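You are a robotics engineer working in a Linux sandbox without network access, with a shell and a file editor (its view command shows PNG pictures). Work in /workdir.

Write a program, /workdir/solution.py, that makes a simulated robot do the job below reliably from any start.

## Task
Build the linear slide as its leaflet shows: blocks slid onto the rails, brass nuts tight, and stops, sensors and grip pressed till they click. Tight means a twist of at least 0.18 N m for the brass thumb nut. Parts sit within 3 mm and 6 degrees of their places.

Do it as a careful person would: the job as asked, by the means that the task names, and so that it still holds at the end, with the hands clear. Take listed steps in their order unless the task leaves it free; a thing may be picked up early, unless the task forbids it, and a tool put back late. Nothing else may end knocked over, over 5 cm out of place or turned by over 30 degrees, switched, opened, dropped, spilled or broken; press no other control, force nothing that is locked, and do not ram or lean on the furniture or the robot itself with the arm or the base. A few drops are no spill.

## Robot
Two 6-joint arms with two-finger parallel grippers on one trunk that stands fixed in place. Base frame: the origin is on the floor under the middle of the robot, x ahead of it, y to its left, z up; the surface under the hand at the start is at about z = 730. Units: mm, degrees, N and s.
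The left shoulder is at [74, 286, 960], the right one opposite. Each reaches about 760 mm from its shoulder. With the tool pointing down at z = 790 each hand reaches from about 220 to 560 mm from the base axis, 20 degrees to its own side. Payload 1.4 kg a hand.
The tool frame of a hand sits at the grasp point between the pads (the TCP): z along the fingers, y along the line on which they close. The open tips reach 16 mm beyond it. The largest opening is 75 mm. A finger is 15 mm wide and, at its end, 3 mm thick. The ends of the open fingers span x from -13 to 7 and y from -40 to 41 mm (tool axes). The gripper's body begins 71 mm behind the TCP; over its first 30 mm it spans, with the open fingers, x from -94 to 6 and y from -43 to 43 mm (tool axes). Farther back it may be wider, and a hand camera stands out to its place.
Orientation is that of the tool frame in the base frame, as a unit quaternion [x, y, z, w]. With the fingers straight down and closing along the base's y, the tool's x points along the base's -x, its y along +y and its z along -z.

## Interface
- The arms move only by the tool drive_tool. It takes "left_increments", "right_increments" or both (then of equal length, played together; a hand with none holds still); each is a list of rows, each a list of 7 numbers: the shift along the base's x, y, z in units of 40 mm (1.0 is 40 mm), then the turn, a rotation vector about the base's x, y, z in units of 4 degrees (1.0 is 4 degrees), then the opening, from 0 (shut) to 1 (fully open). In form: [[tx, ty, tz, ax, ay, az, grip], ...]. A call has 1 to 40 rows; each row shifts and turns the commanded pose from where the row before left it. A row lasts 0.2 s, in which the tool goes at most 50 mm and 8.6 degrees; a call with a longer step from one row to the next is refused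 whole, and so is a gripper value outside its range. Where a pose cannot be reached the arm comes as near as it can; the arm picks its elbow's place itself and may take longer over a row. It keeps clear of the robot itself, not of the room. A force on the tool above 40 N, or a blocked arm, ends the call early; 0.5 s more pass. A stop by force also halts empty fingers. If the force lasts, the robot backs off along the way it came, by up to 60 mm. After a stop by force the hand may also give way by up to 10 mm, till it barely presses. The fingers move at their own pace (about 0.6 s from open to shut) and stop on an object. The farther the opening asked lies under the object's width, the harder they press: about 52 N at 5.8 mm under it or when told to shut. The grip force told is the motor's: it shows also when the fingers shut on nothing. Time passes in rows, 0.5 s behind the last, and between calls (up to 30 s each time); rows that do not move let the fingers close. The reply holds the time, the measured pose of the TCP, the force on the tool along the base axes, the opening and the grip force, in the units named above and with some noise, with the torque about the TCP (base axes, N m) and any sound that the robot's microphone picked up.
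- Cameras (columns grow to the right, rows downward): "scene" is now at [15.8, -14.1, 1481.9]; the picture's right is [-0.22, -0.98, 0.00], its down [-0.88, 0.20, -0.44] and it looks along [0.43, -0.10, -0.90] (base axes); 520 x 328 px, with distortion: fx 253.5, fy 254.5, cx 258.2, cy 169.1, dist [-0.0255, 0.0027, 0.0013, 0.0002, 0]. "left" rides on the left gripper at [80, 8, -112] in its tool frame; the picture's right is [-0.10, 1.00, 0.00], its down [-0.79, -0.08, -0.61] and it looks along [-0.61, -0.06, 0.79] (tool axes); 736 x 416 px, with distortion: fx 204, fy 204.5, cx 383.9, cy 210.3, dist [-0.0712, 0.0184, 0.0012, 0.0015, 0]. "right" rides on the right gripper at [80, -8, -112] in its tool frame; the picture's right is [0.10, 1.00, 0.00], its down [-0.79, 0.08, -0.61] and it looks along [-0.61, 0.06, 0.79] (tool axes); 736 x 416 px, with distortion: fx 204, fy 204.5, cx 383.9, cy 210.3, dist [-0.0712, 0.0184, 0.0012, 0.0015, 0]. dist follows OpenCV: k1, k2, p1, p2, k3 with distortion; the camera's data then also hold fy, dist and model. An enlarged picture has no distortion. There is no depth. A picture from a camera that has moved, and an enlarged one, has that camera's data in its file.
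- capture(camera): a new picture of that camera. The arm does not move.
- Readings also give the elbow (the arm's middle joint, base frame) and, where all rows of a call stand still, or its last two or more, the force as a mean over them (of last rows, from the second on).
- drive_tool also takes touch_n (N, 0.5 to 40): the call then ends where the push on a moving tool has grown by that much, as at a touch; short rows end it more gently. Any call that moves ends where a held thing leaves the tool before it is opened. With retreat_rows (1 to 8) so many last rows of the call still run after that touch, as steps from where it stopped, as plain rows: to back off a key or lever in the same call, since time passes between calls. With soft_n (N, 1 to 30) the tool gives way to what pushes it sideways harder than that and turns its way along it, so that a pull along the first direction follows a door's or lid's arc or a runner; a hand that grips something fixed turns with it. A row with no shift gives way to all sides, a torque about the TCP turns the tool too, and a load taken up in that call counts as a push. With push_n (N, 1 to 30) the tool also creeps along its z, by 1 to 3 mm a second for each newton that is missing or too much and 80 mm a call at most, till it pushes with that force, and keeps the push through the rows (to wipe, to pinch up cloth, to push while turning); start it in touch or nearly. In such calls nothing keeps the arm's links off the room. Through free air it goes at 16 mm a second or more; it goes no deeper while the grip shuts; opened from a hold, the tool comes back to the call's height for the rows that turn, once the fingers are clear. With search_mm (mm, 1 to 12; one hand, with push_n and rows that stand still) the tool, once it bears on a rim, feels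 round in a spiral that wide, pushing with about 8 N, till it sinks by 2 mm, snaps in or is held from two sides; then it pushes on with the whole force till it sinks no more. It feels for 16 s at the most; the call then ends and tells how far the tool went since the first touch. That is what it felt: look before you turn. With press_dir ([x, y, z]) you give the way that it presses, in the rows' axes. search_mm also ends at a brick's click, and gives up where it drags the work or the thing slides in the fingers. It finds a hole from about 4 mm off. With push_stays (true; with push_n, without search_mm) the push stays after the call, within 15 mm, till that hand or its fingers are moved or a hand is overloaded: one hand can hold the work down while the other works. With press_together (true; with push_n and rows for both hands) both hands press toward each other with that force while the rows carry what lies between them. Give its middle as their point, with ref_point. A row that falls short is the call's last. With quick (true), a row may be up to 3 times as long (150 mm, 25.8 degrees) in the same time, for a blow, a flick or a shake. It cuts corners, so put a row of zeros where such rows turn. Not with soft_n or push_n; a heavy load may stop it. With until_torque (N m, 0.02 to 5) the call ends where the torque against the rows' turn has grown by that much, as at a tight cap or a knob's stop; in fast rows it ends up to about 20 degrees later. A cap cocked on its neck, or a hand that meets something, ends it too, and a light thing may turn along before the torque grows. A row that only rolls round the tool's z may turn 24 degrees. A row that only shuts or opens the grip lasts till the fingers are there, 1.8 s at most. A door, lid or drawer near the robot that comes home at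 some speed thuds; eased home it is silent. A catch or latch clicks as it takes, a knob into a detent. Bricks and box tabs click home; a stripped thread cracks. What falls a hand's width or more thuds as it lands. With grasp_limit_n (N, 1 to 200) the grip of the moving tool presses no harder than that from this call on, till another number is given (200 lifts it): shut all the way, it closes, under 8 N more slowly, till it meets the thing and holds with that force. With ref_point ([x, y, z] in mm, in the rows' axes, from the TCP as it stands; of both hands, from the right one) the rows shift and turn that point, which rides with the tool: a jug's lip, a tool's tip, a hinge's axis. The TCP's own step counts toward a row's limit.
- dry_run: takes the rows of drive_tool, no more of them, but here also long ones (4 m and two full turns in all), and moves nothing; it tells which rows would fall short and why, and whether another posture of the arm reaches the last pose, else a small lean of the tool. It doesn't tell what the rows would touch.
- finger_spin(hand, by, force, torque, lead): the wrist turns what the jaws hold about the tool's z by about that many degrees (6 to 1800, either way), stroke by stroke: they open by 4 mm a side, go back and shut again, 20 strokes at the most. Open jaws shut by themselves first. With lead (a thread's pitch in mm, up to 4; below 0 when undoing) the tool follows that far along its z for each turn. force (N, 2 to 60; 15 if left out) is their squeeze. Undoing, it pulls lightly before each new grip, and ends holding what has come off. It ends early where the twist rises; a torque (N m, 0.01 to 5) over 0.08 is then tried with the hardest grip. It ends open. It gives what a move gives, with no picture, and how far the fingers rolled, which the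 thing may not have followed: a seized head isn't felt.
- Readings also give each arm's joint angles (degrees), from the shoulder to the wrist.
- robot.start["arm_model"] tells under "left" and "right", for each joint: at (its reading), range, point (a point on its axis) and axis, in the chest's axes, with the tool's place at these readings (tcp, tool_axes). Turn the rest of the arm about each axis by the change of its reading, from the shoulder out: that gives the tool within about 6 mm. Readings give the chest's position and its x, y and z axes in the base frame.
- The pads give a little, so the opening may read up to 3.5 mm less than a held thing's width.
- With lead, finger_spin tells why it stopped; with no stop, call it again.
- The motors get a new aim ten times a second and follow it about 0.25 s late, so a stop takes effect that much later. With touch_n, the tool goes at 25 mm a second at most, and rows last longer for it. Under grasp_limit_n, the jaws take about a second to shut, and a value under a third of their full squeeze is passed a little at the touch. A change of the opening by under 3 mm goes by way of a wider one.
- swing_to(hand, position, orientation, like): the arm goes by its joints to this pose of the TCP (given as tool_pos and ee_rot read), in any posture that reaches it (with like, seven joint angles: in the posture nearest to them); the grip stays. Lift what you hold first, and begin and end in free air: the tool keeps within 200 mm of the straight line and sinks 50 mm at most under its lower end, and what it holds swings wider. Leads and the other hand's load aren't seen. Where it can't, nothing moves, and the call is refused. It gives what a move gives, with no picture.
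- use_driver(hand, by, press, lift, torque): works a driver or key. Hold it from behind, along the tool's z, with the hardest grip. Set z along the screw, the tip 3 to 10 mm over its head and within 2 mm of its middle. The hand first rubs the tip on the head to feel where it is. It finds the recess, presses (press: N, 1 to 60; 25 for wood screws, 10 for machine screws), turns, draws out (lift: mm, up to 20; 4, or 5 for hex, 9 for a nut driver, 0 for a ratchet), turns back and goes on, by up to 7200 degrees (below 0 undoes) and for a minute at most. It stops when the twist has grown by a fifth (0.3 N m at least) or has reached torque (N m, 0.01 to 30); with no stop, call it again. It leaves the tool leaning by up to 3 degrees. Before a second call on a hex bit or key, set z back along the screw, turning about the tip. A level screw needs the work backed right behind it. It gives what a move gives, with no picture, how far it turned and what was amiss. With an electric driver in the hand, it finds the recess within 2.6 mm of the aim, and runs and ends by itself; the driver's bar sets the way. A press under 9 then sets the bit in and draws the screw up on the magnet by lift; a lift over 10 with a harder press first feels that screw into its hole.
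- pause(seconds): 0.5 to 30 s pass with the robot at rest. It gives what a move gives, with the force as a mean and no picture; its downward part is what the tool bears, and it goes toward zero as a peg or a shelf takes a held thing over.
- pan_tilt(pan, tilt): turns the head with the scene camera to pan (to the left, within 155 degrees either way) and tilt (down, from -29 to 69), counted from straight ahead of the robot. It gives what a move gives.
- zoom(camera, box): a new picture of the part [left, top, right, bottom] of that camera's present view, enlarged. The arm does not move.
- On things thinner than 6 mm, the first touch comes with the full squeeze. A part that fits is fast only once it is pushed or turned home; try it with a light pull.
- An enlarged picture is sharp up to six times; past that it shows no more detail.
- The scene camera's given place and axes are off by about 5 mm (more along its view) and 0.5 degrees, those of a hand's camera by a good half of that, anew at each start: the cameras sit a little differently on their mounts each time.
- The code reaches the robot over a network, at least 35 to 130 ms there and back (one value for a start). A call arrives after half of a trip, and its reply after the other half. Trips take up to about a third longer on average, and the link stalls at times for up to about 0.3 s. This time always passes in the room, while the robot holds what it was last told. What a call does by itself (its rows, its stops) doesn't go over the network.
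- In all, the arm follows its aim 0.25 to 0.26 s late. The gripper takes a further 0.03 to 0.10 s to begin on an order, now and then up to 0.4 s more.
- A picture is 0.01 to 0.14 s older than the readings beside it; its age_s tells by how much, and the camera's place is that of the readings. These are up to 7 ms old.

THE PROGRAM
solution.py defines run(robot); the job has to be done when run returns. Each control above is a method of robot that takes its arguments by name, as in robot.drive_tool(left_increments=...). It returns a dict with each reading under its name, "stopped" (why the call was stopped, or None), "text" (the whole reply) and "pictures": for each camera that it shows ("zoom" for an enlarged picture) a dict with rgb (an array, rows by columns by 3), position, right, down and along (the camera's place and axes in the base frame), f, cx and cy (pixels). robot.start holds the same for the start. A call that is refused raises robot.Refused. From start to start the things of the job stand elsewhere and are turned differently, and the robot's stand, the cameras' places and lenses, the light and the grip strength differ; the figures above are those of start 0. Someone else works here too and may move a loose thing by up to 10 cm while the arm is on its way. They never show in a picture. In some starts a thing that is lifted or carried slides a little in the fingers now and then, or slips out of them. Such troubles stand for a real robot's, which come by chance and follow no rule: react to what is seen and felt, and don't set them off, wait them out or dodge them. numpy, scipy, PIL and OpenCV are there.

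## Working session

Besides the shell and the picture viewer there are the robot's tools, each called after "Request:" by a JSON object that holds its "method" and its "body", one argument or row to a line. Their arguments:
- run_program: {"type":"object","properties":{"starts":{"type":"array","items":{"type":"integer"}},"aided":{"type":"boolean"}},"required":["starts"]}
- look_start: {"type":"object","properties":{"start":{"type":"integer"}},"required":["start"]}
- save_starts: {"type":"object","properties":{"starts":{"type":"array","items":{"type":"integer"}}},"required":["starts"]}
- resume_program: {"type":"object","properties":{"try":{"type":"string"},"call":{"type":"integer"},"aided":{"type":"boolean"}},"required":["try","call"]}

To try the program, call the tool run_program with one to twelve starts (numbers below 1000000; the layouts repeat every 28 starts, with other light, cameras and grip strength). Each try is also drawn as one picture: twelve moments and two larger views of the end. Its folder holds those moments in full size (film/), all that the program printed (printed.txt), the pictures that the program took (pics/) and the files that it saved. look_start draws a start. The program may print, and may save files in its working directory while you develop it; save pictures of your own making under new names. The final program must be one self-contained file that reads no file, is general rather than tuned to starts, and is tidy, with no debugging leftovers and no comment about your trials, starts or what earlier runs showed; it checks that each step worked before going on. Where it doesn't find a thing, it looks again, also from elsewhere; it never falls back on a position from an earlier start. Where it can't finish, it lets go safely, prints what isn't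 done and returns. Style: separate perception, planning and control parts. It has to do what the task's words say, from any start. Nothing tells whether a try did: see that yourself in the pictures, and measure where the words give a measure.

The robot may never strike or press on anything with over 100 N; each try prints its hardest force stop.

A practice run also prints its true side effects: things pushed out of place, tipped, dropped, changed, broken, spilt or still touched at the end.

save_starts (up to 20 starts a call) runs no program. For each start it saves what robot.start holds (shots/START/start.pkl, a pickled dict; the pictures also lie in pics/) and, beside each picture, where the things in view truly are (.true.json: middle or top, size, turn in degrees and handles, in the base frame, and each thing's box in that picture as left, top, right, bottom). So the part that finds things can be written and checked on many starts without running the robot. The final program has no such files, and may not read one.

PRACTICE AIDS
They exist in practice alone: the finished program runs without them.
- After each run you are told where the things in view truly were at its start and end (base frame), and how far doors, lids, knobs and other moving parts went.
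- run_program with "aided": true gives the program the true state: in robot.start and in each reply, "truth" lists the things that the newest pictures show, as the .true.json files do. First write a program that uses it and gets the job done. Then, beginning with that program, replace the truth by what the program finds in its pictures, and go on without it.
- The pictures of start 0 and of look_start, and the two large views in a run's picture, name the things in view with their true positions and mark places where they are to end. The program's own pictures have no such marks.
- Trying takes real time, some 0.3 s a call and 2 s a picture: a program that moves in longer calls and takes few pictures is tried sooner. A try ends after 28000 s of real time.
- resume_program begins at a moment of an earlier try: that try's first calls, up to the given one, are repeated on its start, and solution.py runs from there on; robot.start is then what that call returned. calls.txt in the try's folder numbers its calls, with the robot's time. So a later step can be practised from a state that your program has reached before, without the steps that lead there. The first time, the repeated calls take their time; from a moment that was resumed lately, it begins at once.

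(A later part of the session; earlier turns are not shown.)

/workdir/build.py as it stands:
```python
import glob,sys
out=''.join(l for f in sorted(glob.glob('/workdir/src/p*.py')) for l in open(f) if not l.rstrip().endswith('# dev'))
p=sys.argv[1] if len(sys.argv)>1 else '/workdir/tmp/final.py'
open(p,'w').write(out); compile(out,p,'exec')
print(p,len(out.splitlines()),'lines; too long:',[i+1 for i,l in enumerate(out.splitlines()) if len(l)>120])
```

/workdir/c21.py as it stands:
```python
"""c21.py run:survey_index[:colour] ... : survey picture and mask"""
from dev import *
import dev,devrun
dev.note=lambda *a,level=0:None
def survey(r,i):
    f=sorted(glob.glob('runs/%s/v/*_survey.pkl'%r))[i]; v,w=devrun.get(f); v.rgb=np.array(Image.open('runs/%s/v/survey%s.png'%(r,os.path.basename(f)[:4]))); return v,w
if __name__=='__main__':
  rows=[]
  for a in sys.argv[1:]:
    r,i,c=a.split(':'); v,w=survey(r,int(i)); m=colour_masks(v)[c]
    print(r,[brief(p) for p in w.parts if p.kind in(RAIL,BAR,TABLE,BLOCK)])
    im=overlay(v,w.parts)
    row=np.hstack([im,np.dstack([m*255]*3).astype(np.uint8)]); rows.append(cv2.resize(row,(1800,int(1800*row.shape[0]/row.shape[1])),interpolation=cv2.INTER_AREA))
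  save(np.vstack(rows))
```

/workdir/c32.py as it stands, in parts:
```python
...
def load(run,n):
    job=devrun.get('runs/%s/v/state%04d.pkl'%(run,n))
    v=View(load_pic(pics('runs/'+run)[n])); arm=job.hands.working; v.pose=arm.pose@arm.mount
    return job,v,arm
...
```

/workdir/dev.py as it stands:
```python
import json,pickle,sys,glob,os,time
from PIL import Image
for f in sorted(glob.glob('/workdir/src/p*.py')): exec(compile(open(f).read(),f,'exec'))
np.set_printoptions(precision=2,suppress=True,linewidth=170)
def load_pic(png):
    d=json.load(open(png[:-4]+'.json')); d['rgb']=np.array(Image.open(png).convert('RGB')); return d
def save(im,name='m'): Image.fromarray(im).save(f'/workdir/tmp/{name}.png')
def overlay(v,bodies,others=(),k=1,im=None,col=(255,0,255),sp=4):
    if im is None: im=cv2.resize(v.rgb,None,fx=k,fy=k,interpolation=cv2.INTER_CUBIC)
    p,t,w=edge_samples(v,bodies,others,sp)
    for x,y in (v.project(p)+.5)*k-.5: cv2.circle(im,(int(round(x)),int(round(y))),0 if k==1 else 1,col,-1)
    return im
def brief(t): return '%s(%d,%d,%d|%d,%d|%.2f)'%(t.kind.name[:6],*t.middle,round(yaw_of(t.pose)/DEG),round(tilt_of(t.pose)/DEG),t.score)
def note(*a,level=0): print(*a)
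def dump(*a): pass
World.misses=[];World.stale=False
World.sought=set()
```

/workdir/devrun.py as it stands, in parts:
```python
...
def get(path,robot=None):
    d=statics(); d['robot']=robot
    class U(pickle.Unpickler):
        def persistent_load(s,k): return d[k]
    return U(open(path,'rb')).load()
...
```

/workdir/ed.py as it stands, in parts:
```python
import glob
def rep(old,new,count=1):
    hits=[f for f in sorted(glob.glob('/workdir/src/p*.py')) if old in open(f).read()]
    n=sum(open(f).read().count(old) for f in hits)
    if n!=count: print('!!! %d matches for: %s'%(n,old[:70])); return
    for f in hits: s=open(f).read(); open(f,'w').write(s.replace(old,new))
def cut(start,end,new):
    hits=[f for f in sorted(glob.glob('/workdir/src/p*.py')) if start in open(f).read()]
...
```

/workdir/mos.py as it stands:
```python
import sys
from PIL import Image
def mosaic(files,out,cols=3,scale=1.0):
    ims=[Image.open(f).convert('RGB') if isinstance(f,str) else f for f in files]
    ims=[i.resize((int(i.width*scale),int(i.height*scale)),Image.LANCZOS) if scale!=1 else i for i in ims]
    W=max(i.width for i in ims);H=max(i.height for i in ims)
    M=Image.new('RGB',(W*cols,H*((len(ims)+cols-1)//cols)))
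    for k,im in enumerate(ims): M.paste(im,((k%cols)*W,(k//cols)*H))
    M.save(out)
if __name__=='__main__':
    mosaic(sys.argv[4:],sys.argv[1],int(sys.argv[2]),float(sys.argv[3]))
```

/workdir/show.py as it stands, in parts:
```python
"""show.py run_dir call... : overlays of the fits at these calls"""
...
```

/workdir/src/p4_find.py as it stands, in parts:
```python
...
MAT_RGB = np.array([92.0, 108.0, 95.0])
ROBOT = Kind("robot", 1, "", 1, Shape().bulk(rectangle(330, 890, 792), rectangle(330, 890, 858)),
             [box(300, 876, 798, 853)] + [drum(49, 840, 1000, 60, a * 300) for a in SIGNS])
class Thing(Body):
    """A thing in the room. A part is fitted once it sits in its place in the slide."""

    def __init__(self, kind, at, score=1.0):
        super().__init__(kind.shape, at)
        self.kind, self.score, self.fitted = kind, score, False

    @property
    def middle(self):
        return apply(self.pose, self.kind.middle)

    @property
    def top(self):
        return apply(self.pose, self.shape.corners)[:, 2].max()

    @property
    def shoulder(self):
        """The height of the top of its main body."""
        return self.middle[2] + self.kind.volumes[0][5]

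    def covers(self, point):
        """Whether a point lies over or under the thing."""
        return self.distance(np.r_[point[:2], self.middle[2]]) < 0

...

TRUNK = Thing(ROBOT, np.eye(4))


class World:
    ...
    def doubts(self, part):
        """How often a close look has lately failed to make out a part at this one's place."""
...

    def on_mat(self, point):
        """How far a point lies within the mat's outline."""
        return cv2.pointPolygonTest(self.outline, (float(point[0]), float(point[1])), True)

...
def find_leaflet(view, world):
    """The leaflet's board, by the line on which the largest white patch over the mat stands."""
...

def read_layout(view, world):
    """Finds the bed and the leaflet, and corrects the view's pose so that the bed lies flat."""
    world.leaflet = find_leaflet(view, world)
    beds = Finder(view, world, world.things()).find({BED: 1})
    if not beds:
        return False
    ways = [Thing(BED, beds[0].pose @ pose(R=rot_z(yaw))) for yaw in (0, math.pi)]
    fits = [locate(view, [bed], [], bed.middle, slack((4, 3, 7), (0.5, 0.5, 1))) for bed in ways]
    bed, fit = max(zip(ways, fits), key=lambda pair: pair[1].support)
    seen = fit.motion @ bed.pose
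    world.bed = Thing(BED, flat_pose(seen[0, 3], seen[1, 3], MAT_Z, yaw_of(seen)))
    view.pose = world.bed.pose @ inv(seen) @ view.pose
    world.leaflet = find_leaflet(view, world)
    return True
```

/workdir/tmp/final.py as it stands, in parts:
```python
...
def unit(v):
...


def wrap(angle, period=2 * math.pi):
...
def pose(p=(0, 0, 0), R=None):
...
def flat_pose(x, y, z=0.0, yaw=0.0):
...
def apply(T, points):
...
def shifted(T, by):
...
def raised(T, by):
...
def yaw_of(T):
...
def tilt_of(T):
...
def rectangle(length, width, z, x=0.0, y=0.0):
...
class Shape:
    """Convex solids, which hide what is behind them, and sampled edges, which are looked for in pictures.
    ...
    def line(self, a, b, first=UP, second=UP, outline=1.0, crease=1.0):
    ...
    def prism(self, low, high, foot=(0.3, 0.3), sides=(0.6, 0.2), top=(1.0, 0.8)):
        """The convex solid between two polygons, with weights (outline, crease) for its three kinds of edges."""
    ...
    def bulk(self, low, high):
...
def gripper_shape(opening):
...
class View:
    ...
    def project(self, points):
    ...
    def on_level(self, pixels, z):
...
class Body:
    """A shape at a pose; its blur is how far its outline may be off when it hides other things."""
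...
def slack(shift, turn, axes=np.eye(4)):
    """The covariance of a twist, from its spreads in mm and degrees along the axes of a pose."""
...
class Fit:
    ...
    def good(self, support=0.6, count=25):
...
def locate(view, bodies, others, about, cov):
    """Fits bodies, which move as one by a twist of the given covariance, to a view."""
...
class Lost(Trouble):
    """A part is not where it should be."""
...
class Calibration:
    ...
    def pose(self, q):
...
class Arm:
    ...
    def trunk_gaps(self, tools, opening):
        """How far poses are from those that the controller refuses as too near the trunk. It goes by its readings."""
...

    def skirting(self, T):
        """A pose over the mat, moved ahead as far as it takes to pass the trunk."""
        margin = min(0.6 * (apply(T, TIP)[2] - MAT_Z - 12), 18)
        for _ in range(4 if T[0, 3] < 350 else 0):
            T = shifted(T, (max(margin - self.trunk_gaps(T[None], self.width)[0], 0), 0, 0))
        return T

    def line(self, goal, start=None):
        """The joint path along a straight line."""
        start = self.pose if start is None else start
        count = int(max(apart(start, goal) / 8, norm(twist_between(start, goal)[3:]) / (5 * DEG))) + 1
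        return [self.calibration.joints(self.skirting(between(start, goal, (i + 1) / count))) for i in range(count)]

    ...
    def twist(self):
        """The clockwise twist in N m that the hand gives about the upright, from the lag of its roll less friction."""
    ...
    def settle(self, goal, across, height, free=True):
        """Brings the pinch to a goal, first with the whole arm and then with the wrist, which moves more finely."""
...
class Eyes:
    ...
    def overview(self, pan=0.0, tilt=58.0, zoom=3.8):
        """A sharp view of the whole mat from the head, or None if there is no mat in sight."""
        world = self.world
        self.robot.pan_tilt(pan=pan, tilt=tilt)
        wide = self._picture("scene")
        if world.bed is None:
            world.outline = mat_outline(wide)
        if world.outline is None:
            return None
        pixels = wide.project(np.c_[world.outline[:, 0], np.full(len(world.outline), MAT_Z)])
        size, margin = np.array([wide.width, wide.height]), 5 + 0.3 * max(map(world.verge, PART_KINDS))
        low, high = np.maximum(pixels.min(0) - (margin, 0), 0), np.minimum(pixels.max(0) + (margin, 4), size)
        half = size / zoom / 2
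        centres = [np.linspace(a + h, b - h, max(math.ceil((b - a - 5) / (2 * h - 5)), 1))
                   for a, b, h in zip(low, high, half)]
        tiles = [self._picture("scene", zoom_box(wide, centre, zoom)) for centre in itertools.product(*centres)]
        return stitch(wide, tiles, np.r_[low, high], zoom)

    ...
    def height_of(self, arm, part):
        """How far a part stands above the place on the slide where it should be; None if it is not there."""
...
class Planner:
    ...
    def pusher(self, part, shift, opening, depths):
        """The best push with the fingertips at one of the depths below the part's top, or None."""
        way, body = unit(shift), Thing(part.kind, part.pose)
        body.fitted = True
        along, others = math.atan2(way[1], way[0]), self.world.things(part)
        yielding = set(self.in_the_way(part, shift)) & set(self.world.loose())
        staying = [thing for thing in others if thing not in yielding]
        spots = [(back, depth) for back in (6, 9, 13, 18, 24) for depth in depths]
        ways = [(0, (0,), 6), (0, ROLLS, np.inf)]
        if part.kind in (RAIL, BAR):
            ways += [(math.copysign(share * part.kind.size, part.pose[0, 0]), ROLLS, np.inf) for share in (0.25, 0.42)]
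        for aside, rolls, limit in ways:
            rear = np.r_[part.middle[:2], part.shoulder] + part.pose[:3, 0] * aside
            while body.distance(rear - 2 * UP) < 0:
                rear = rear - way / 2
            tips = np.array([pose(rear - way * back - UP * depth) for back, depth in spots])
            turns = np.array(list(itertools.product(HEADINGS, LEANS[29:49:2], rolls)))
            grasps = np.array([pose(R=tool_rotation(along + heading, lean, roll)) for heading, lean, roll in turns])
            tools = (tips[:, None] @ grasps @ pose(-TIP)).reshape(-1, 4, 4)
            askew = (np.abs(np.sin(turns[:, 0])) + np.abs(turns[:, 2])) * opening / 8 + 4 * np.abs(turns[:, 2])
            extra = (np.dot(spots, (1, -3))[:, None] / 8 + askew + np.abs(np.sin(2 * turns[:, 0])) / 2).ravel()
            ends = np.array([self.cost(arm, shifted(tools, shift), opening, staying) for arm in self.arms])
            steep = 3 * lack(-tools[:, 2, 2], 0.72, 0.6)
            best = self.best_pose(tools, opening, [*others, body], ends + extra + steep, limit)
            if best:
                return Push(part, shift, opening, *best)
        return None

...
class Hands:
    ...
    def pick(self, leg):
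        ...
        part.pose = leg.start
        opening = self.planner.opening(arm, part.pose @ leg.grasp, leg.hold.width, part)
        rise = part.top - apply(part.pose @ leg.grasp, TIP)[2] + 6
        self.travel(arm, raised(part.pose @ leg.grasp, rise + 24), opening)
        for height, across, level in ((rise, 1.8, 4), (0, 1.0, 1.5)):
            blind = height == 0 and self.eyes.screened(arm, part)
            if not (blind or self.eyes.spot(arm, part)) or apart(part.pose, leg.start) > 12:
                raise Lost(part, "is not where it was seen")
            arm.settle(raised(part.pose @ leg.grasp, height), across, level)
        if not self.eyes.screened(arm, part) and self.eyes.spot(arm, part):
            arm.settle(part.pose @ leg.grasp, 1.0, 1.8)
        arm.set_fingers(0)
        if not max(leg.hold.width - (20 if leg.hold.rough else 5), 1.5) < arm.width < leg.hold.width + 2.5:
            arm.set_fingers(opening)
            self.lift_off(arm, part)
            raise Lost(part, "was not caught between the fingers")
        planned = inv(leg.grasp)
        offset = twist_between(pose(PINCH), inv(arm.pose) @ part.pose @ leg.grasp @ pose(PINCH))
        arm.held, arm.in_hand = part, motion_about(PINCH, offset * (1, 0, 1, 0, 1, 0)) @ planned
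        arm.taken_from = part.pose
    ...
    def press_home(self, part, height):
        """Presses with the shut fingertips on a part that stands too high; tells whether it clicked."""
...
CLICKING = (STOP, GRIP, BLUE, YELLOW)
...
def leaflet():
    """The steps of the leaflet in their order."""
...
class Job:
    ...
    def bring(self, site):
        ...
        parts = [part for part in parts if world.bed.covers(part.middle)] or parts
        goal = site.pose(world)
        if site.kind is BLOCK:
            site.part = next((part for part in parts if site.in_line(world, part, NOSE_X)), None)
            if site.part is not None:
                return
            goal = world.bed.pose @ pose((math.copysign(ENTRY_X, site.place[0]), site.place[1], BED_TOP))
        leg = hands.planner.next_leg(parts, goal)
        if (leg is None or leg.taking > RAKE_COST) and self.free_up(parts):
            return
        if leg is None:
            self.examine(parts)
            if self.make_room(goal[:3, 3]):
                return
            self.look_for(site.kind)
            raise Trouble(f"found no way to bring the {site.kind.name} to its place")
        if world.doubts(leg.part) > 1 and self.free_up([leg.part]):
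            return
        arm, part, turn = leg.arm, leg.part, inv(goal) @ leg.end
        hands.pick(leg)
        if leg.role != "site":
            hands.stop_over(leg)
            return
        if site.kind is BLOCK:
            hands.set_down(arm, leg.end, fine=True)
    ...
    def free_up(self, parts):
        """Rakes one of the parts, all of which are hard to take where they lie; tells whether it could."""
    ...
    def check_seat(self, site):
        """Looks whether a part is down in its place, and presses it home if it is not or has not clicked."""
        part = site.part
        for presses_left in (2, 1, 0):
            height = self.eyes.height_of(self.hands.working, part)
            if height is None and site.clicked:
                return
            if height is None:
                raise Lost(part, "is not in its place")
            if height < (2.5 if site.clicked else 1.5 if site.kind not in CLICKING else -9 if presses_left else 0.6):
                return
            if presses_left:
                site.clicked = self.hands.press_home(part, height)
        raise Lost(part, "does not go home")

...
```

View /workdir/tmp/m.png

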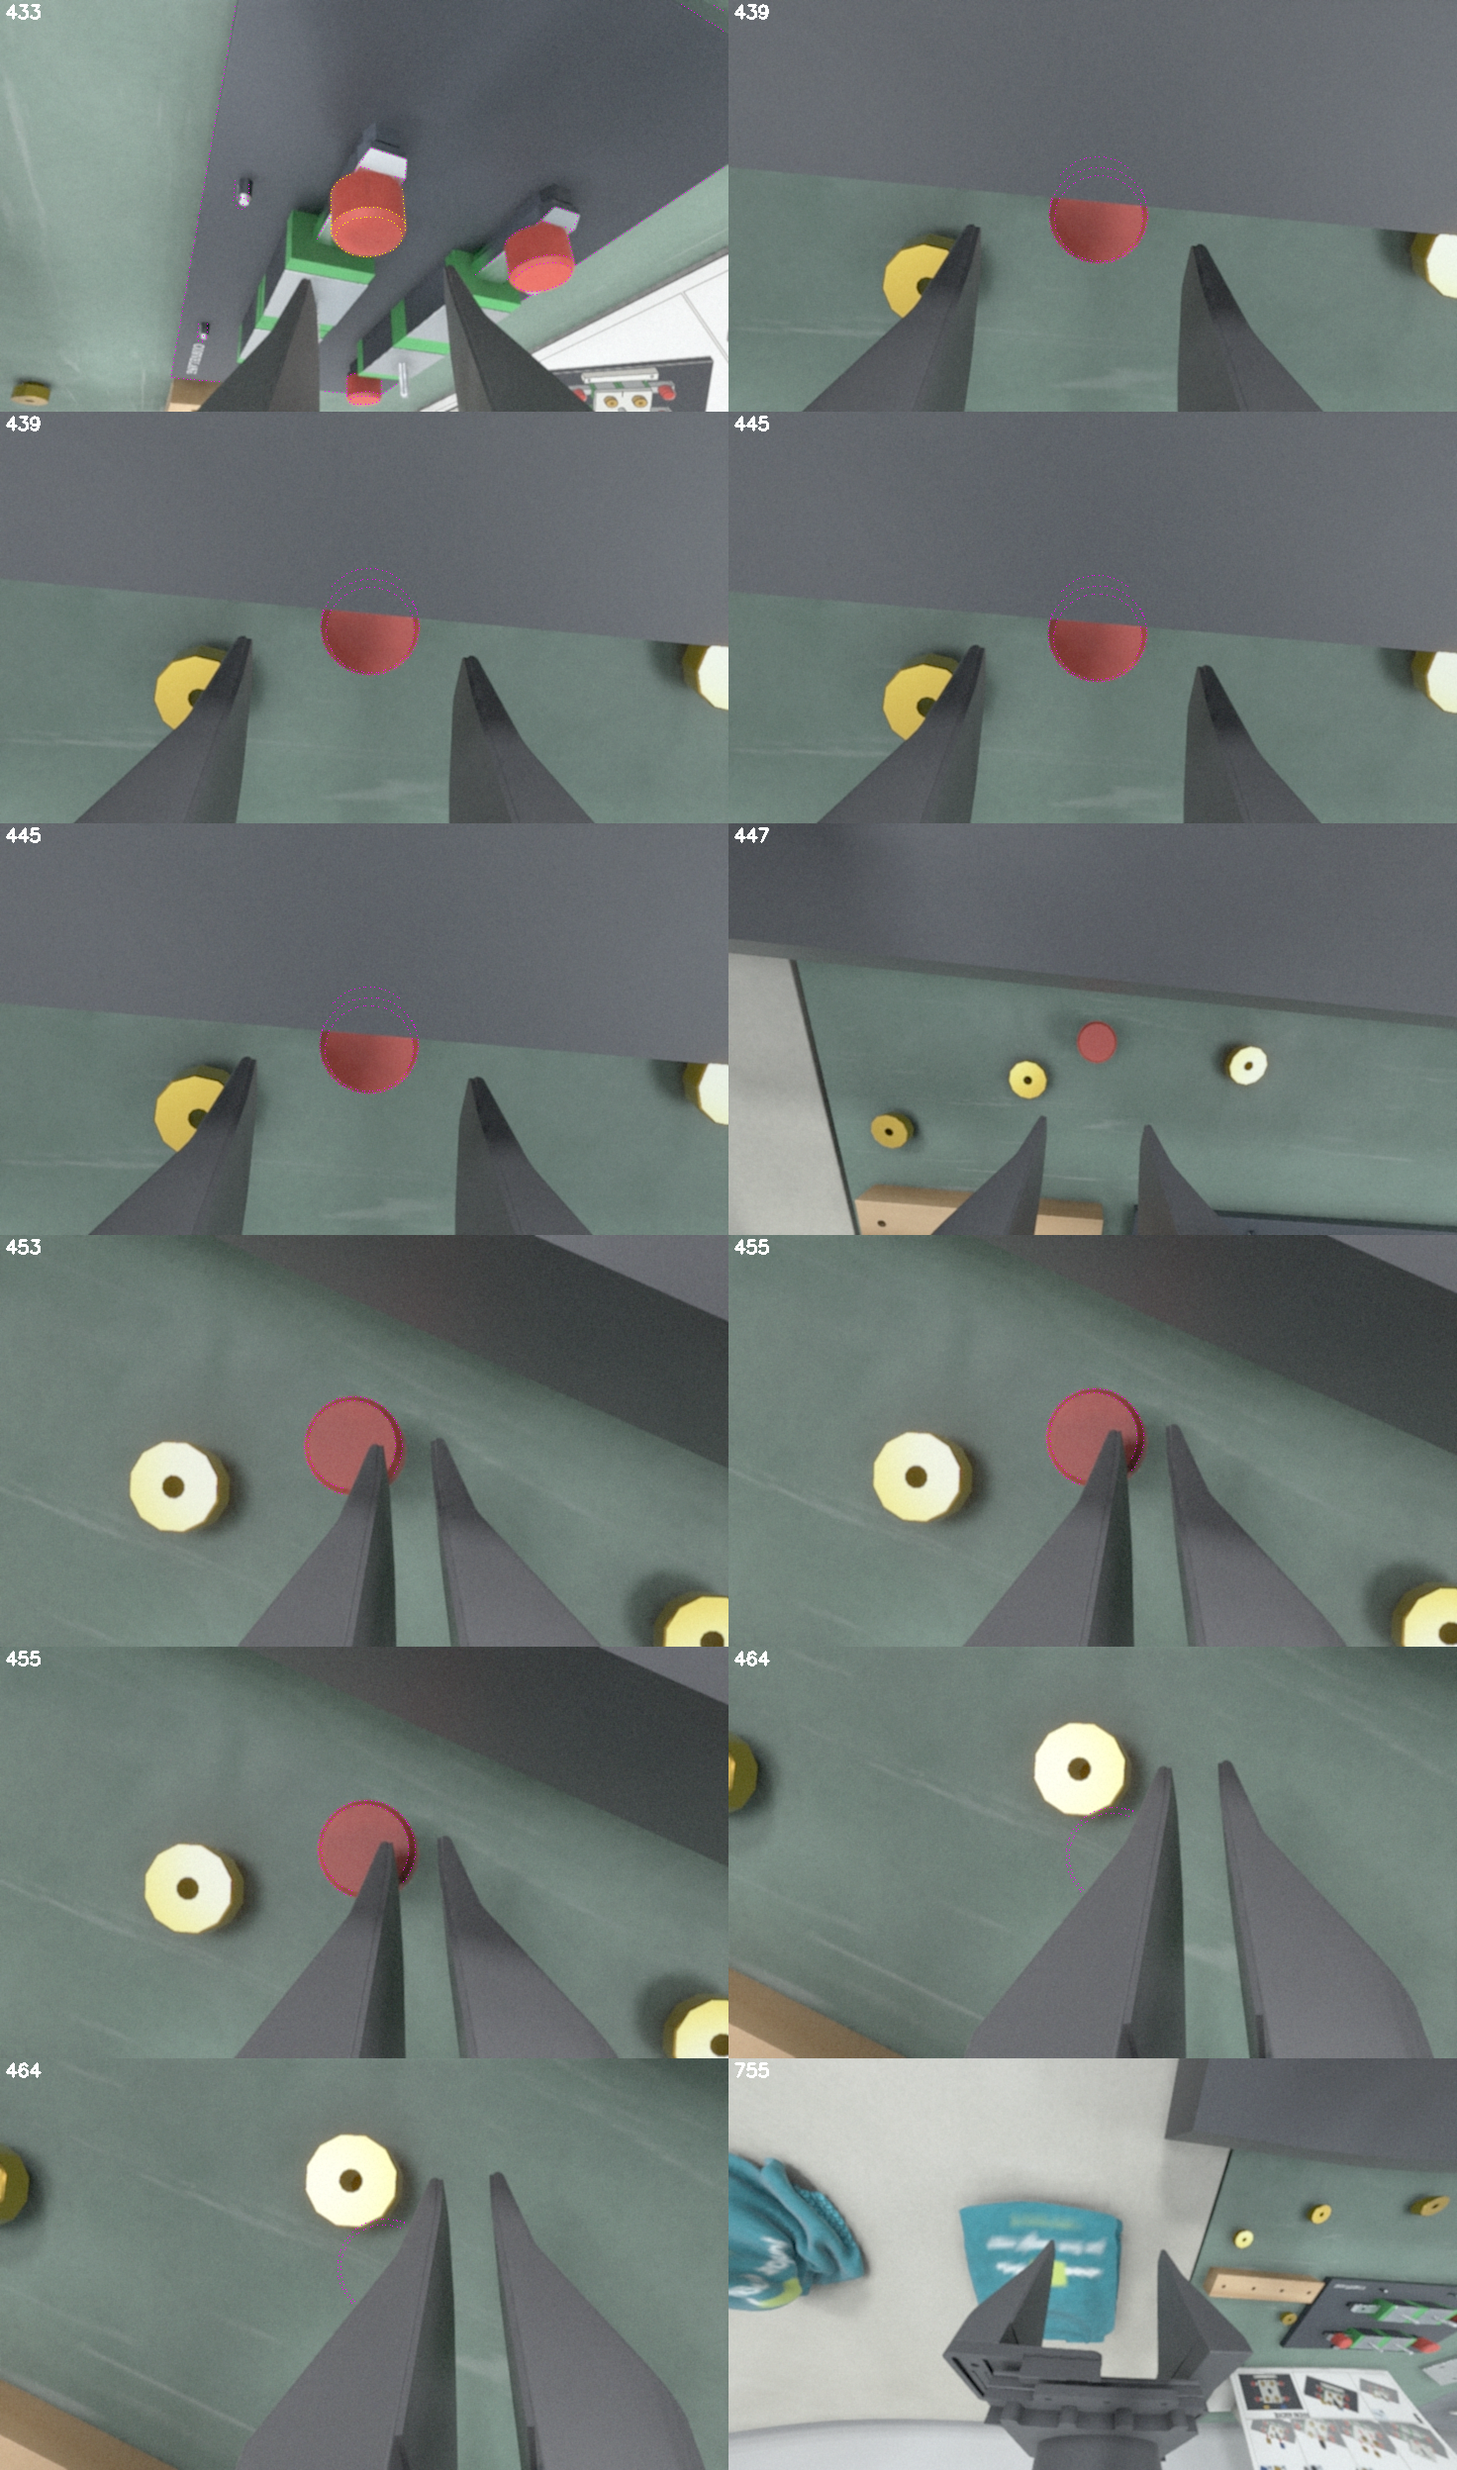

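```bash
cd /workdir && cat src/p1_shapes.py | sed -n 1,133p; ls shots | head -50 | tr '\n' ' '; ls shots/100/pics; python - <<'E'
import json
d=json.load(open('/workdir/shots/100/pics/000_scene.true.json')); print(str(d)[:600])
E
```

```text
# ---------------------------------------------------------------------------------------------------
# Models of the parts and of the gripper
# ---------------------------------------------------------------------------------------------------

UNSEEN = (0, 0)


def rectangle(length, width, z, x=0.0, y=0.0):
    return np.array([[x + a * length / 2, y + b * width / 2, z] for a, b in ((-1, -1), (1, -1), (1, 1), (-1, 1))])


def section(x, width, low, high):
    return np.array([[x, -width / 2, low], [x, width / 2, low], [x, width / 2, high], [x, -width / 2, high]])


def circle(radius, z, x=0.0, y=0.0, count=16):
    a = np.arange(count) * 2 * math.pi / count
    return np.column_stack([x + radius * np.cos(a), y + radius * np.sin(a), np.full(count, float(z))])


class Shape:
    """Convex solids, which hide what is behind them, and sampled edges, which are looked for in pictures.

    An edge sample holds a point, a tangent, the normals of its two faces, the length that it stands for,
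    and how well it shows as an outline and as a crease. A solid's tint tells whether it has the colour
    by which its part is found (1), may have it (0), or has another (-1).
    """

    def __init__(self):
        self.edges = np.zeros((0, 15))
        self.barrels, self.solids, self.patches = [], [], []
        self.corners = np.zeros((0, 3))
        self.tint = 1

    def tinted(self, tint):
        self.tint = tint
        return self

    def patch(self, corners, tint):
        self.patches.append((corners, tint))
        return self

    def _edge(self, points, tangents, first, second, length, outline, crease):
        columns = [np.broadcast_to(c, (len(points), 3))
                   for c in (points, tangents, first, second, (length, outline, crease))]
        self.edges = np.vstack([self.edges, np.hstack(columns)])

    def line(self, a, b, first=UP, second=UP, outline=1.0, crease=1.0):
        a, b = np.asarray(a, float), np.asarray(b, float)
        length = norm(b - a)
        count = int(length / (1.2 if length > 100 else 0.6) + 0.01)
        if count > 0 and max(outline, crease) > 0:
            t = (np.arange(count)[:, None] + 0.5) / count
            self._edge(a + t * (b - a), unit(b - a), first, second, length / count, outline, crease)
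        return self

    def ring(self, radius, z, x=0.0, y=0.0, below=(0, 1), above=(0, 1), outline=1.0, crease=1.0):
        """A circular edge; its faces' normals are given as (outward, upward)."""
        count = 12 * math.ceil(radius * 0.85)
        out = circle(1, 0, count=count)
        self._edge(out * radius + (x, y, z), np.cross(UP, out), out * below[0] + UP * below[1],
                   out * above[0] + UP * above[1], 2 * math.pi * radius / count, outline, crease)
        return self

    def prism(self, low, high, foot=(0.3, 0.3), sides=(0.6, 0.2), top=(1.0, 0.8)):
        """The convex solid between two polygons, with weights (outline, crease) for its three kinds of edges."""
        low, high = np.asarray(low, float), np.asarray(high, float)
        corners = np.vstack([low, high])
        middle, after = corners.mean(0), np.roll(np.arange(len(low)), -1)
        anchors = np.vstack([(low + high + low[after] + high[after]) / 4, low[:1], high[:1]])
        normals = unit(np.vstack([np.cross(high[after] - low, high - low[after]),
                                  [np.cross(p[1] - p[0], p[2] - p[0]) for p in (low, high)]]))
        normals *= np.sign(np.sum(normals * (anchors - middle), 1))[:, None]
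        self.solids.append((normals, np.sum(normals * anchors, 1), middle,
                            np.linalg.norm(corners - middle, axis=1).max()))
        self.corners = np.vstack([self.corners, corners])
        for i, j in enumerate(after):
            self.line(low[i], low[j], normals[i], normals[-2], *foot)
            self.line(high[i], high[j], normals[i], normals[-1], *top)
            self.line(low[j], high[j], normals[i], normals[j], *sides)
        return self.patch(corners, self.tint)

    def bulk(self, low, high):
        return self.prism(low, high, UNSEEN, UNSEEN, UNSEEN)

    def lathe(self, profile, x=0.0, y=0.0, foot=(0.3, 0.3), outline=1.0, crease=0.5):
        """A round solid about an upright axis; the profile lists (radius, z) upwards."""
        steps = list(zip(profile, profile[1:]))
        normals = [(0, -1)] + [unit((b[1] - a[1], a[0] - b[0])) for a, b in steps] + [(0, 1)]
        for i, (radius, z) in enumerate(profile):
            self.ring(radius, z, x, y, normals[i], normals[i + 1], *(foot if i == 0 else (outline, crease)))
        for a, b in steps:
            self.bulk(circle(*a, x, y, 12), circle(*b, x, y, 12))
            if a[0] == b[0]:
                self.barrels.append((x, y, a[0], a[1], b[1], outline))
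        return self

    def seen_edges(self, eye):
        """Points, tangents, lengths and weights of the edges that face an eye in the shape's frame."""
        e = self.edges
        sight = unit(eye - e[:, :3])
        first, second = np.sum(sight * e[:, 6:9], 1), np.sum(sight * e[:, 9:12], 1)
        weight = np.where(np.minimum(first, second) > 0, e[:, 14], e[:, 13]) * (np.maximum(first, second) > 0.1)
        parts = [np.column_stack([e[:, :6], e[:, 12], weight])[weight > 0]]
        for x, y, radius, low, high, outline in self.barrels:
            distance = math.hypot(eye[0] - x, eye[1] - y)
            if distance > radius * 1.2:
                z = np.arange(low + 0.3, high, 0.6)
                for side in (-1, 1):
                    a = math.atan2(eye[1] - y, eye[0] - x) + side * math.acos(radius / distance)
                    rows = np.tile([x + radius * math.cos(a), y + radius * math.sin(a), 0, 0, 0, 1, 0.6, outline],
                                   (len(z), 1))
                    rows[:, 2] = z
                    parts.append(rows)
        return np.vstack(parts)

    def hides(self, eye, points, grow):
        """Which sight lines from the eye to the points pass through the shape, grown by some mm."""
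        hidden = np.zeros(len(points), bool)
        sight = points - eye
        length = np.linalg.norm(sight, axis=1) + 1e-9
        for normals, offsets, middle, radius in self.solids:
            ahead = sight @ (middle - eye) / length
            miss = norm(middle - eye) ** 2 - ahead ** 2 + (ahead - np.clip(ahead, 0, length)) ** 2
            near = np.flatnonzero(miss < (radius + 2 * max(grow, 0)) ** 2)
            if len(near):
                rate = sight[near] @ normals.T
                t = (offsets + grow - normals @ eye) / np.where(np.abs(rate) < 1e-9, 1e-9, rate)
                enter, leave = np.where(rate < 0, t, 0).max(1), np.where(rate >= 0, t, 1).min(1)
                hidden[near] |= np.maximum(enter, 0) < np.minimum(leave, 1)
        return hidden
0 1 10 100 101 102 103 104 105 106 107 108 109 11 110 111 112 113 114 115 116 117 118 119 12 13 14 15 16 17 18 19 2 20 21 22 23 24 25 26 27 3 4 5 6 7 8 9 000_left.json
000_left.png
000_left.true.json
000_right.json
000_right.png
000_right.true.json
000_scene.json
000_scene.png
000_scene.true.json
{'time_s': 0.0, 'things': [{'name': 'slide bed', 'centre': [405.0, 28.0, 742.0], 'size': [330.0, 170.0, 25.0], 'yaw': -90.0, 'tilt': 0, 'foot_top_z': [730.0, 755.0], 'box': [194, 170, 290, 221]}, {'name': 'slide rail', 'centre': [276.0, 48.0, 737.0], 'size': [206.0, 16.0, 14.0], 'yaw': -92.0, 'tilt': 0, 'foot_top_z': [730.0, 744.0], 'box': [205, 225, 268, 233]}, {'name': 'slide rail', 'centre': [216.0, 108.0, 737.0], 'size': [206.0, 16.0, 14.0], 'yaw': -85.0, 'tilt': 0, 'foot_top_z': [730.0, 744.0], 'box': [185, 241, 250, 257]}, {'name': 'runner block', 'centre': [578.0, -292.0, 751.0], 'size'
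```

```bash
cd /workdir && cat > tmp/a.py <<'E'
from c21 import *
edge=Body(Shape().line((165,-300,858),(165,300,858)),np.eye(4))
E=[]
for d in sorted(glob.glob('runs/047_*')+glob.glob('runs/044_*')+glob.glob('runs/038_*')):
    r=d[5:]; s=int(r.split('start')[1]); v,w=survey(r,0)
    t=json.load(open('shots/%d/pics/000_scene.true.json'%(s%28)))['things'][0]
    e0=np.r_[w.bed.pose[:2,3]-t['centre'][:2],wrap(yaw_of(w.bed.pose)-t['yaw']*DEG)/DEG]
    fit=locate(v,[edge],[],np.array([165,0,858.]),slack((8,0,0),(0,0,0.7)))
    B=inv(fit.motion)@w.bed.pose
    e1=np.r_[B[:2,3]-t['centre'][:2],wrap(yaw_of(B)-t['yaw']*DEG)/DEG]
    print(s,'%.2f %d'%(fit.support,fit.count),e0,e1); E.append(np.r_[e0,e1])
print(np.mean(E,0),np.std(E,0))
E
./P tmp/a.py
```

```text
Traceback (most recent call last):
  File "/workdir/tmp/a.py", line 8, in <module>
    fit=locate(v,[edge],[],np.array([165,0,858.]),slack((8,0,0),(0,0,0.7)))
  File "/workdir/src/p3_view.py", line 241, in locate
    samples = edge_samples(view, bodies, others)
  File "/workdir/src/p3_view.py", line 93, in edge_samples
    bodies = [body for body in bodies if body.in_view(view)]
                                         ~~~~~~~~~~~~^^^^^^
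  File "/workdir/src/p3_view.py", line 87, in in_view
    return local[:, 2].max() > 0 and np.all(pixels.max(0) > 0) and np.all(pixels.min(0) < (view.width, view.height))
           ~~~~~~~~~~~~~~~^^
ValueError: zero-size array to reduction operation maximum which has no identity
```

```bash
cd /workdir && sed -i 's/^edge=.*/edge=Body(Shape().prism(rectangle(330, 890, 792), rectangle(330, 890, 858),UNSEEN,UNSEEN),np.eye(4))/; s/slack((8,0,0),(0,0,0.7))/slack((8,0,0),(0,0,0.7))/' tmp/a.py && ./P tmp/a.py
```

```text
24 0.97 363 [ 5.09 -3.08  0.27] [ 1.68 -4.54 -0.02]
27 0.89 355 [ 1.51  3.76 -0.19] [ 1.86  4.45 -0.02]
33 0.99 414 [ 3.27  4.54 -0.2 ] [2.19 5.45 0.01]
35 0.99 351 [10.15 11.96  0.57] [ 2.34  8.41 -0.1 ]
39 0.00 0 [ 4.93 -0.29 -0.54] [ 4.93 -0.29 -0.54]
40 0.00 0 [-3.16  1.56  0.08] [-3.16  1.56  0.08]
41 0.99 357 [ 1.43 -3.96  0.22] [ 2.2  -4.91 -0.01]
42 0.00 0 [5.   6.45 0.01] [5.   6.45 0.01]
43 0.98 356 [ 2.16 -2.14 -0.15] [ 1.95 -1.52 -0.01]
44 0.99 421 [ 2.42 -0.6   0.5 ] [ 2.26 -2.73 -0.01]
45 0.00 0 [ 6.39 -5.47 -0.29] [ 6.39 -5.47 -0.29]
46 0.00 0 [ 6.11  4.11 -0.48] [ 6.11  4.11 -0.48]
59 0.00 0 [-13.78 -13.12  -0.08] [-13.78 -13.12  -0.08]
60 0.88 414 [0.87 6.81 0.5 ] [ 2.42  4.22 -0.01]
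61 0.98 410 [ 4.95 -6.45  0.2 ] [ 2.2  -7.22  0.02]
62 0.00 0 [3.27 0.95 0.02] [3.27 0.95 0.02]
63 0.98 340 [10.4  -6.39 -0.2 ] [ 2.13 -5.77 -0.09]
64 0.98 377 [ 1.27 -0.88  0.37] [ 2.15 -2.41  0.01]
65 0.96 376 [-0.72  4.22  0.16] [ 2.32  3.33 -0.02]
66 0.99 381 [-3.93 -8.27  0.28] [ 2.24 -9.42  0.01]
67 0.00 0 [-0.67 -7.93 -0.36] [-0.67 -7.93 -0.36]
68 0.00 0 [-1.03 -1.65 -0.3 ] [-1.03 -1.65 -0.3 ]
69 0.96 333 [ 0.25  5.2  -0.3 ] [2.   6.5  0.01]
70 0.00 0 [ 7.05 -4.99 -0.03] [ 7.05 -4.99 -0.03]
71 0.98 363 [-8.09 -3.17 -0.23] [ 1.97 -2.36 -0.03]
72 1.00 392 [ 6.62 -3.19  0.22] [ 2.22 -4.19 -0.02]
73 0.00 0 [-2.09 -4.66 -0.14] [-2.09 -4.66 -0.14]
74 0.00 0 [ 5.21 -0.39 -0.2 ] [ 5.21 -0.39 -0.2 ]
75 0.00 0 [ 0.44 -4.06  0.29] [ 0.44 -4.06  0.29]
76 0.96 333 [14.89  1.23 -0.04] [ 2.2   1.38 -0.  ]
77 0.99 435 [-4.69  0.98  0.17] [2.35 0.12 0.  ]
78 0.89 426 [-9.43 -2.59 -0.2 ] [ 2.   -1.56 -0.  ]
79 0.99 369 [-1.86 -2.52 -0.17] [ 2.14 -1.91 -0.02]
80 0.99 437 [13.32 12.57  0.24] [ 1.94 11.38  0.  ]
81 0.00 0 [6.4  5.56 0.23] [6.4  5.56 0.23]
82 1.00 412 [ 0.2  -0.36 -0.44] [ 2.34  1.01 -0.2 ]
[ 2.06 -0.45 -0.01  1.98 -0.73 -0.06] [5.86 5.43 0.29 3.43 5.25 0.16]
```

```bash
cd /workdir && cat > tmp/a.py <<'E'
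from c21 import *
import show
def sh(x=165,z0=792,z1=858): return Shape().prism(rectangle(2*x, 890, z0), rectangle(2*x, 890, z1),(1,1),UNSEEN)
ims=[]
for r in ('047_start76','047_start79','047_start71','047_start72','044_start66'):
    v,w=survey(r,0); s=int(r.split('start')[1]); t=json.load(open('shots/%d/pics/000_scene.true.json'%(s%28)))['things'][0]
    W=w.bed.pose@inv(flat_pose(*t['centre'][:2],730,t['yaw']*DEG)); d='runs/'+r; k=0
    for f in sorted(glob.glob(d+'/v/*_see.pkl')):
        a=devrun.get(f); eye=apply(inv(W),a[0].pose[:3,3])
        if eye[0]>260 or a[1][0].middle[0]>240: continue
        a=show.load(d,f); out=[]
        for z in (858,792):
            S=Shape().line((165,-400,z),(165,400,z)); S.corners=np.array([[165,y,z] for y in range(-400,401,20)],float)
            if z==792 and eye[0]<170: continue
            S.edges[:,6:12]=np.tile(unit(eye-(165,eye[1],z)),2)
            fit=locate(a[0],[Body(S,W)],[Body(gripper_shape(round(a[4])),a[3],3)],np.array([165,0,z*1.]),slack((3,0,0),0))
            if fit.good(.6): out.append('z%d dx %.1f (%.2f)'%(z,fit.twist[0],fit.support))
        if out: print(r,f[-12:-8],eye,out); k+=1
        if k>7: break
E
./P tmp/a.py
```

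```text
047_start76 0049 [154.71 177.49 906.22] ['z858 dx -2.5 (0.98)']
047_start76 0051 [153.47 174.6  896.74] ['z858 dx -2.7 (0.94)']
047_start76 0068 [220.93  65.37 881.63] ['z792 dx -0.9 (0.72)']
047_start76 0070 [213.16  71.21 856.64] ['z792 dx -6.7 (1.00)']
047_start76 0075 [213.19  70.18 842.09] ['z792 dx -6.2 (1.00)']
047_start76 0439 [ 145.03 -141.31  932.67] ['z858 dx -1.9 (0.98)']
047_start76 0445 [ 144.34 -140.13  933.86] ['z858 dx -1.8 (0.99)']
047_start76 0453 [ 192.78 -105.47  932.18] ['z792 dx -1.4 (0.89)']
047_start79 0085 [ 228.38 -163.13  847.43] ['z792 dx -5.4 (0.88)']
047_start79 0089 [ 228.21 -163.03  834.74] ['z792 dx -6.6 (0.95)']
047_start79 0429 [ 194.05 -192.98  942.92] ['z858 dx -3.7 (1.00)', 'z792 dx -3.9 (1.00)']
047_start79 0432 [ 190.22 -194.15  919.63] ['z792 dx -3.0 (1.00)']
047_start79 0435 [ 180.61 -192.54  904.59] ['z792 dx -2.7 (1.00)']
047_start79 0617 [ 176.01 -238.71  922.83] ['z858 dx 4.3 (1.00)', 'z792 dx -2.4 (1.00)']
047_start79 0625 [ 170.46 -241.01  884.78] ['z792 dx -3.1 (1.00)']
047_start71 0060 [213.17 -37.87 905.53] ['z792 dx -4.0 (0.91)']
047_start71 0063 [209.02 -34.67 879.17] ['z792 dx 0.4 (0.93)']
047_start71 0065 [207.43 -34.81 867.35] ['z792 dx 2.6 (0.94)']
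047_start71 0216 [ 187.24 -172.59  953.36] ['z792 dx -0.6 (0.99)']
047_start71 0220 [ 188.21 -174.49  928.51] ['z792 dx -1.1 (1.00)']
047_start71 0223 [ 188.19 -174.05  892.31] ['z792 dx -0.6 (0.97)']
047_start71 0612 [ 176.07 -351.08  916.49] ['z792 dx -2.4 (1.00)']
047_start71 0614 [ 178.37 -352.57  893.08] ['z792 dx -2.3 (1.00)']
047_start72 0060 [223.77 182.02 894.91] ['z792 dx 0.1 (0.80)']
047_start72 0063 [216.1  176.26 868.67] ['z792 dx -5.5 (0.84)']
047_start72 0068 [214.52 175.34 858.42] ['z792 dx 7.5 (0.98)']
047_start72 0469 [ 186.   -116.33  949.  ] ['z858 dx -3.2 (1.00)', 'z792 dx -3.7 (1.00)']
047_start72 0471 [ 177.83 -114.7   926.53] ['z858 dx 4.5 (1.00)', 'z792 dx -3.5 (1.00)']
047_start72 0474 [ 168.12 -114.32  910.32] ['z858 dx 0.5 (1.00)']
047_start72 0685 [ 190.7  -293.48  926.02] ['z792 dx -3.5 (1.00)']
047_start72 0688 [ 180.79 -294.04  899.25] ['z792 dx -3.0 (1.00)']
044_start66 0056 [217.35  -6.98 899.63] ['z792 dx 0.5 (1.00)']
044_start66 0058 [212.2   -1.96 878.02] ['z792 dx 2.5 (0.99)']
044_start66 0060 [211.24  -2.04 862.62] ['z792 dx 5.6 (1.00)']
044_start66 0836 [ 187.05 -100.35  920.78] ['z792 dx -2.6 (1.00)']
044_start66 0841 [185.39 -98.94 898.98] ['z792 dx -2.7 (1.00)']
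044_start66 1142 [257.95 238.15 854.74] ['z792 dx -5.2 (0.91)']
044_start66 1152 [206.08 200.55 932.28] ['z792 dx -3.1 (0.89)']
```

```bash
cd /workdir && cat > tmp/e.py <<'E'
from ed import *
rep('''Shape().bulk(rectangle(330, 890, 792), rectangle(330, 890, 858)),''','''Shape().prism(rectangle(325, 890, 792), rectangle(325, 890, 859), UNSEEN, UNSEEN),''')
rep('''TRUNK = Thing(ROBOT, np.eye(4))
''','''TRUNK = Thing(ROBOT, np.eye(4))
TRUNK.blur = 3.0
''')
rep('''    def covers(self, point):''','''    @property
    def tottery(self):
        """Whether it stands on a pin, so that the least touch would topple it."""
        return self.kind is STOP and tilt_of(self.pose) < 0.3 and not self.fitted

    def covers(self, point):''')
cut('''def read_layout(view, world):''','''    world.leaflet = find_leaflet(view, world)
    beds''','''def read_layout(view, world):
    """Finds the bed and the leaflet. The view's pose is corrected so that the bed lies flat and the trunk in place."""
''')
rep('''    world.bed = Thing(BED, flat_pose(seen[0, 3], seen[1, 3], MAT_Z, yaw_of(seen)))
    view.pose = world.bed.pose @ inv(seen) @ view.pose
    world.leaflet = find_leaflet(view, world)
''','''    flat = flat_pose(seen[0, 3], seen[1, 3], MAT_Z, yaw_of(seen))
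    view.pose = flat @ inv(seen) @ view.pose
    trunk = locate(view, [TRUNK], [], TRUNK.middle, slack((8, 0, 0), (0, 0, 0.7)))
    back = inv(trunk.motion) if trunk.good(0.75, 150) else np.eye(4)
    world.bed, view.pose = Thing(BED, back @ flat), back @ view.pose
    world.outline = view.on_level(rim, MAT_Z)[:, None, :2].astype(np.float32)
    world.leaflet = find_leaflet(view, world)
''')
rep('''    world.leaflet = find_leaflet(view, world)
    beds =''','''    rim = view.project(world.rim())
    world.leaflet = find_leaflet(view, world)
    beds =''')
rep('''wide.project(np.c_[world.outline[:, 0], np.full(len(world.outline), MAT_Z)])''','''wide.project(world.rim())''')
rep('''    def on_mat(self, point):''','''    def rim(self):
        return np.c_[self.outline[:, 0], np.full(len(self.outline), MAT_Z)]

    def on_mat(self, point):''')
cut('''    def skirting(self, T):''','''    def line(self, goal''','''    def skirting(self, T, astride=False):
        """A pose over the mat, moved ahead as far as it takes to pass the trunk; astride a part, never towards it."""
        margin = min(0.6 * (apply(T, TIP)[2] - MAT_Z - 12), 18)
        way = np.eye(3)[0] - astride * T[0, 1] * T[:3, 1]
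        for _ in range(4 if T[0, 3] < 350 else 0):
            T = shifted(T, way * max(margin - self.trunk_gaps(T[None], self.width)[0], 0))
        return T

''')
rep('''            arm.settle(raised(part.pose @ leg.grasp, height), across, level)
''','''            arm.settle(arm.skirting(raised(part.pose @ leg.grasp, height), astride=True), across, level)
''')
rep('''            arm.settle(part.pose @ leg.grasp, 1.0, 1.8)
''','''            arm.settle(arm.skirting(part.pose @ leg.grasp, astride=True), 1.0, 1.8)
''')
rep('''        body.fitted = True
        along''','''        body.fitted = not part.tottery
        along''')
rep('''        if (leg is None or leg.taking > RAKE_COST) and self.free_up(parts):
            return
''','''        rakeable = [part for part in parts if leg is None or not part.tottery]
        if (leg is None or leg.taking > RAKE_COST) and self.free_up(rakeable):
            return
''')
rep('''        if world.doubts(leg.part) > 1 and self.free_up([leg.part]):''','''        if world.doubts(leg.part) > 1 and leg.part in rakeable and self.free_up([leg.part]):''')
E
./P tmp/e.py; ./L 044_start61 0 900 "LEG stop|thud|TROUBLE" | cut -c1-200;  ./L 047_start72 75 135 | cut -c1-170 | grep -v "see bed\|held\|RESYNC"
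```

```text
389 500 LEG stop(264,-170,759|0,0|0.96) left site cost 0.3 hold [0. 0. 32.5] y head -75 -30 lean 15 15 [445.65 107.68 736.]
416 535 LEG stop(490,-376,760|0,0|0.93) right site cost 0.3 hold [0. 0. 32.5] y head -15 30 lean 10 10 [446.25 -64.32 736.]
445 573 LEG stop(178,-14,759|0,0|0.94) right site cost 9.8 hold [0. 0. 32.5] y head 0 165 lean -30 -30 [373.65 107.43 736.]
453 585 HEARD thud
457 590 TROUBLE the stop was not caught between the fingers
500 659 LEG stop(399,-167,760|0,0|0.90) right site cost 0.7 hold [0. 0. 32.5] y head -45 45 lean 15 15 [373.65 107.43 736.]
503 663 TROUBLE the stop lies otherwise than it seemed
504 665 LEG stop(406,-176,738|180,180|0.96) right ground cost 18.7 hold [0. 0. 27.5] y head 60 90 lean 40 -35 [260. -90.94 749.02]
522 694 LEG stop(260,-118,741|0,90|0.96) right site cost 6.1 hold [0. 0. 32.5] y head 90 165 lean 45 -45 [373.65 107.43 736.]
559 740 LEG stop(409,-172,737|-180,180|0.90) right ground cost 15.6 hold [0. 0. 27.5] y head -60 90 lean -35 45 [260. -149.58 746.68]
562 751 TROUBLE the stop is not where it was seen
666 919 TROUBLE could not find a stop
717 1000 TROUBLE could not find a stop
768 1082 TROUBLE could not find a stop
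75 96 offer [-5.96 2.82 -9.6] [0.7 0.4 -0.1] across 2.72
76 98 offer [-4.14 1.01 -4.8] [0.2 -0.0 -0.0] across 2.56
77 99 offer [-1.13 1.58 -4.9] [0.4 -0.8 -0.0] across 0.68
80 104 sunk [0.92 -0.98 1.9] 0
81 104 in [0.76 -0.29 2.2] [-0.0 1.0 -0.0]
84 107 measure rail 1.00 225 [0.66 -0.0 1.6] [0.2 0.5 -0.0]
84 107 seated rail [0.04 0.59 1.6] 0.63
88 112 settle [0.93 0.47 0.9] 1
90 115 force 10 [-0.7, 0.1, 11.1] [0.07 3.91 1.4 2.0 0.0 0.] [372.4 25.1 763.0]
91 116 pressed 10 False [373.56 24.79 764.2]
92 118 force 15 [-0.3, 0.9, 17.2] [0.03 5.18 2.2 3.1 -0. 0.0] [371.7 25.3 762.1]
93 119 pressed 15 False [373.24 25.03 763.9]
94 121 force 20 [-1.2, 0.7, 21.7] [0.11 6.31 3.3 3.3 0.1 0.0] [369.3 26.6 760.7]
95 122 pressed 20 False [372.07 25.11 763.4]
97 123 measure rail 0.89 277 [0.36 -0.5 2.2] [-0.5 0.3 -0.3]
97 123 seated rail [0.68 -0.23 2.2] 0.64
102 129 settle [-0.38 -0.05 -0.9] 2
104 132 force 10 [-1.5, 1.0, 11.2] [0.02 3.84 1.4 1.9 -0.0 -0.] [372.1 26.5 763.0]
105 133 pressed 10 False [373.36 26.26 764.4]
106 135 force 15 [-0.5, 0.2, 16.8] [0.06 5.11 2.2 2.7 0.0 0.0] [370.8 26.8 762.0]
107 136 pressed 15 False [372.29 26.24 763.9]
108 138 force 20 [0.1, 0.2, 20.7] [0.07 6.4 3.06 3.6 -0.0 0.0] [369.8 27.1 761.1]
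109 139 pressed 20 False [371.76 26.51 763.5]
111 140 measure rail 0.86 272 [0.36 -0.6 2.4] [-0.4 0.4 -0.2]
111 140 seated rail [0.7 -0.27 2.44] 0.66
111 140 TROUBLE the rail does not go home
113 142 search left ['rail(377,23,751|90,0|0.97)']
113 142 SITE rail [0. -36. 14.]
113 142 LEG rail(377,23,751|90,0|0.97) right site cost 1.0 hold [0. 0. 11.] y head 90 90 lean 15 15 [375.62 24.67 744.]
118 157 see rail 1 0.99 229 [-1.4 2.05 0.0] [0.0 0.0 -0.1] chi 1
120 160 settle [-0.96 -0.13 0.4] 2
121 160 see rail 1 0.98 236 [-0.12 1.4 -0.0] [0.0 -0.0 0.1] chi 0
123 163 settle [0.01 0.31 0.7] 2
124 163 see rail 1 1.00 227 [0.46 0.1 0.2] [0.0 -0.0 -0.0] chi 0
124 163 settle [0.47 0.42 0.9] 0
125 164 closed 15.60 16
130 169 offer [-3.7 -1.42 -8.21] [-0.1 0.2 0.0] across 1.72
131 170 offer [-4.13 -2.55 -8.7] [-0.3 0.2 0.0] across 1.43
132 171 offer [-2.01 -2.61 -8.6] [-0.5 -0.2 -0.0] across 0.74
134 175 sunk [0.11 0.26 0.8] 0
135 175 in [0.23 0.13 1.4] [-0.3 1. 0.0]
```

```bash
cd /workdir && cat > tmp/e.py <<'E'
from ed import *
cut('''        for presses_left in (2, 1, 0):
            height =''','''        raise Lost(part, "does not go home")''','''        # A catch that was not heard passes only after two presses, and only if it lies quite flush.
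        limits = (-math.inf, -math.inf, 0.6) if site.kind in CLICKING else (1.5, 2.0, 2.6)
        for limit in limits:
            height = self.eyes.height_of(self.hands.working, part)
            if height is None and site.clicked:
                return
            if height is None:
                raise Lost(part, "is not in its place")
            if height < (2.5 if site.clicked else limit):
                return
            if limit < limits[-1]:
                site.clicked |= self.hands.press_home(part, height)
''')
E
./P tmp/e.py; python build.py; cp -r src old/src_048
```

```text
/workdir/tmp/final.py 3071 lines; too long: []
```

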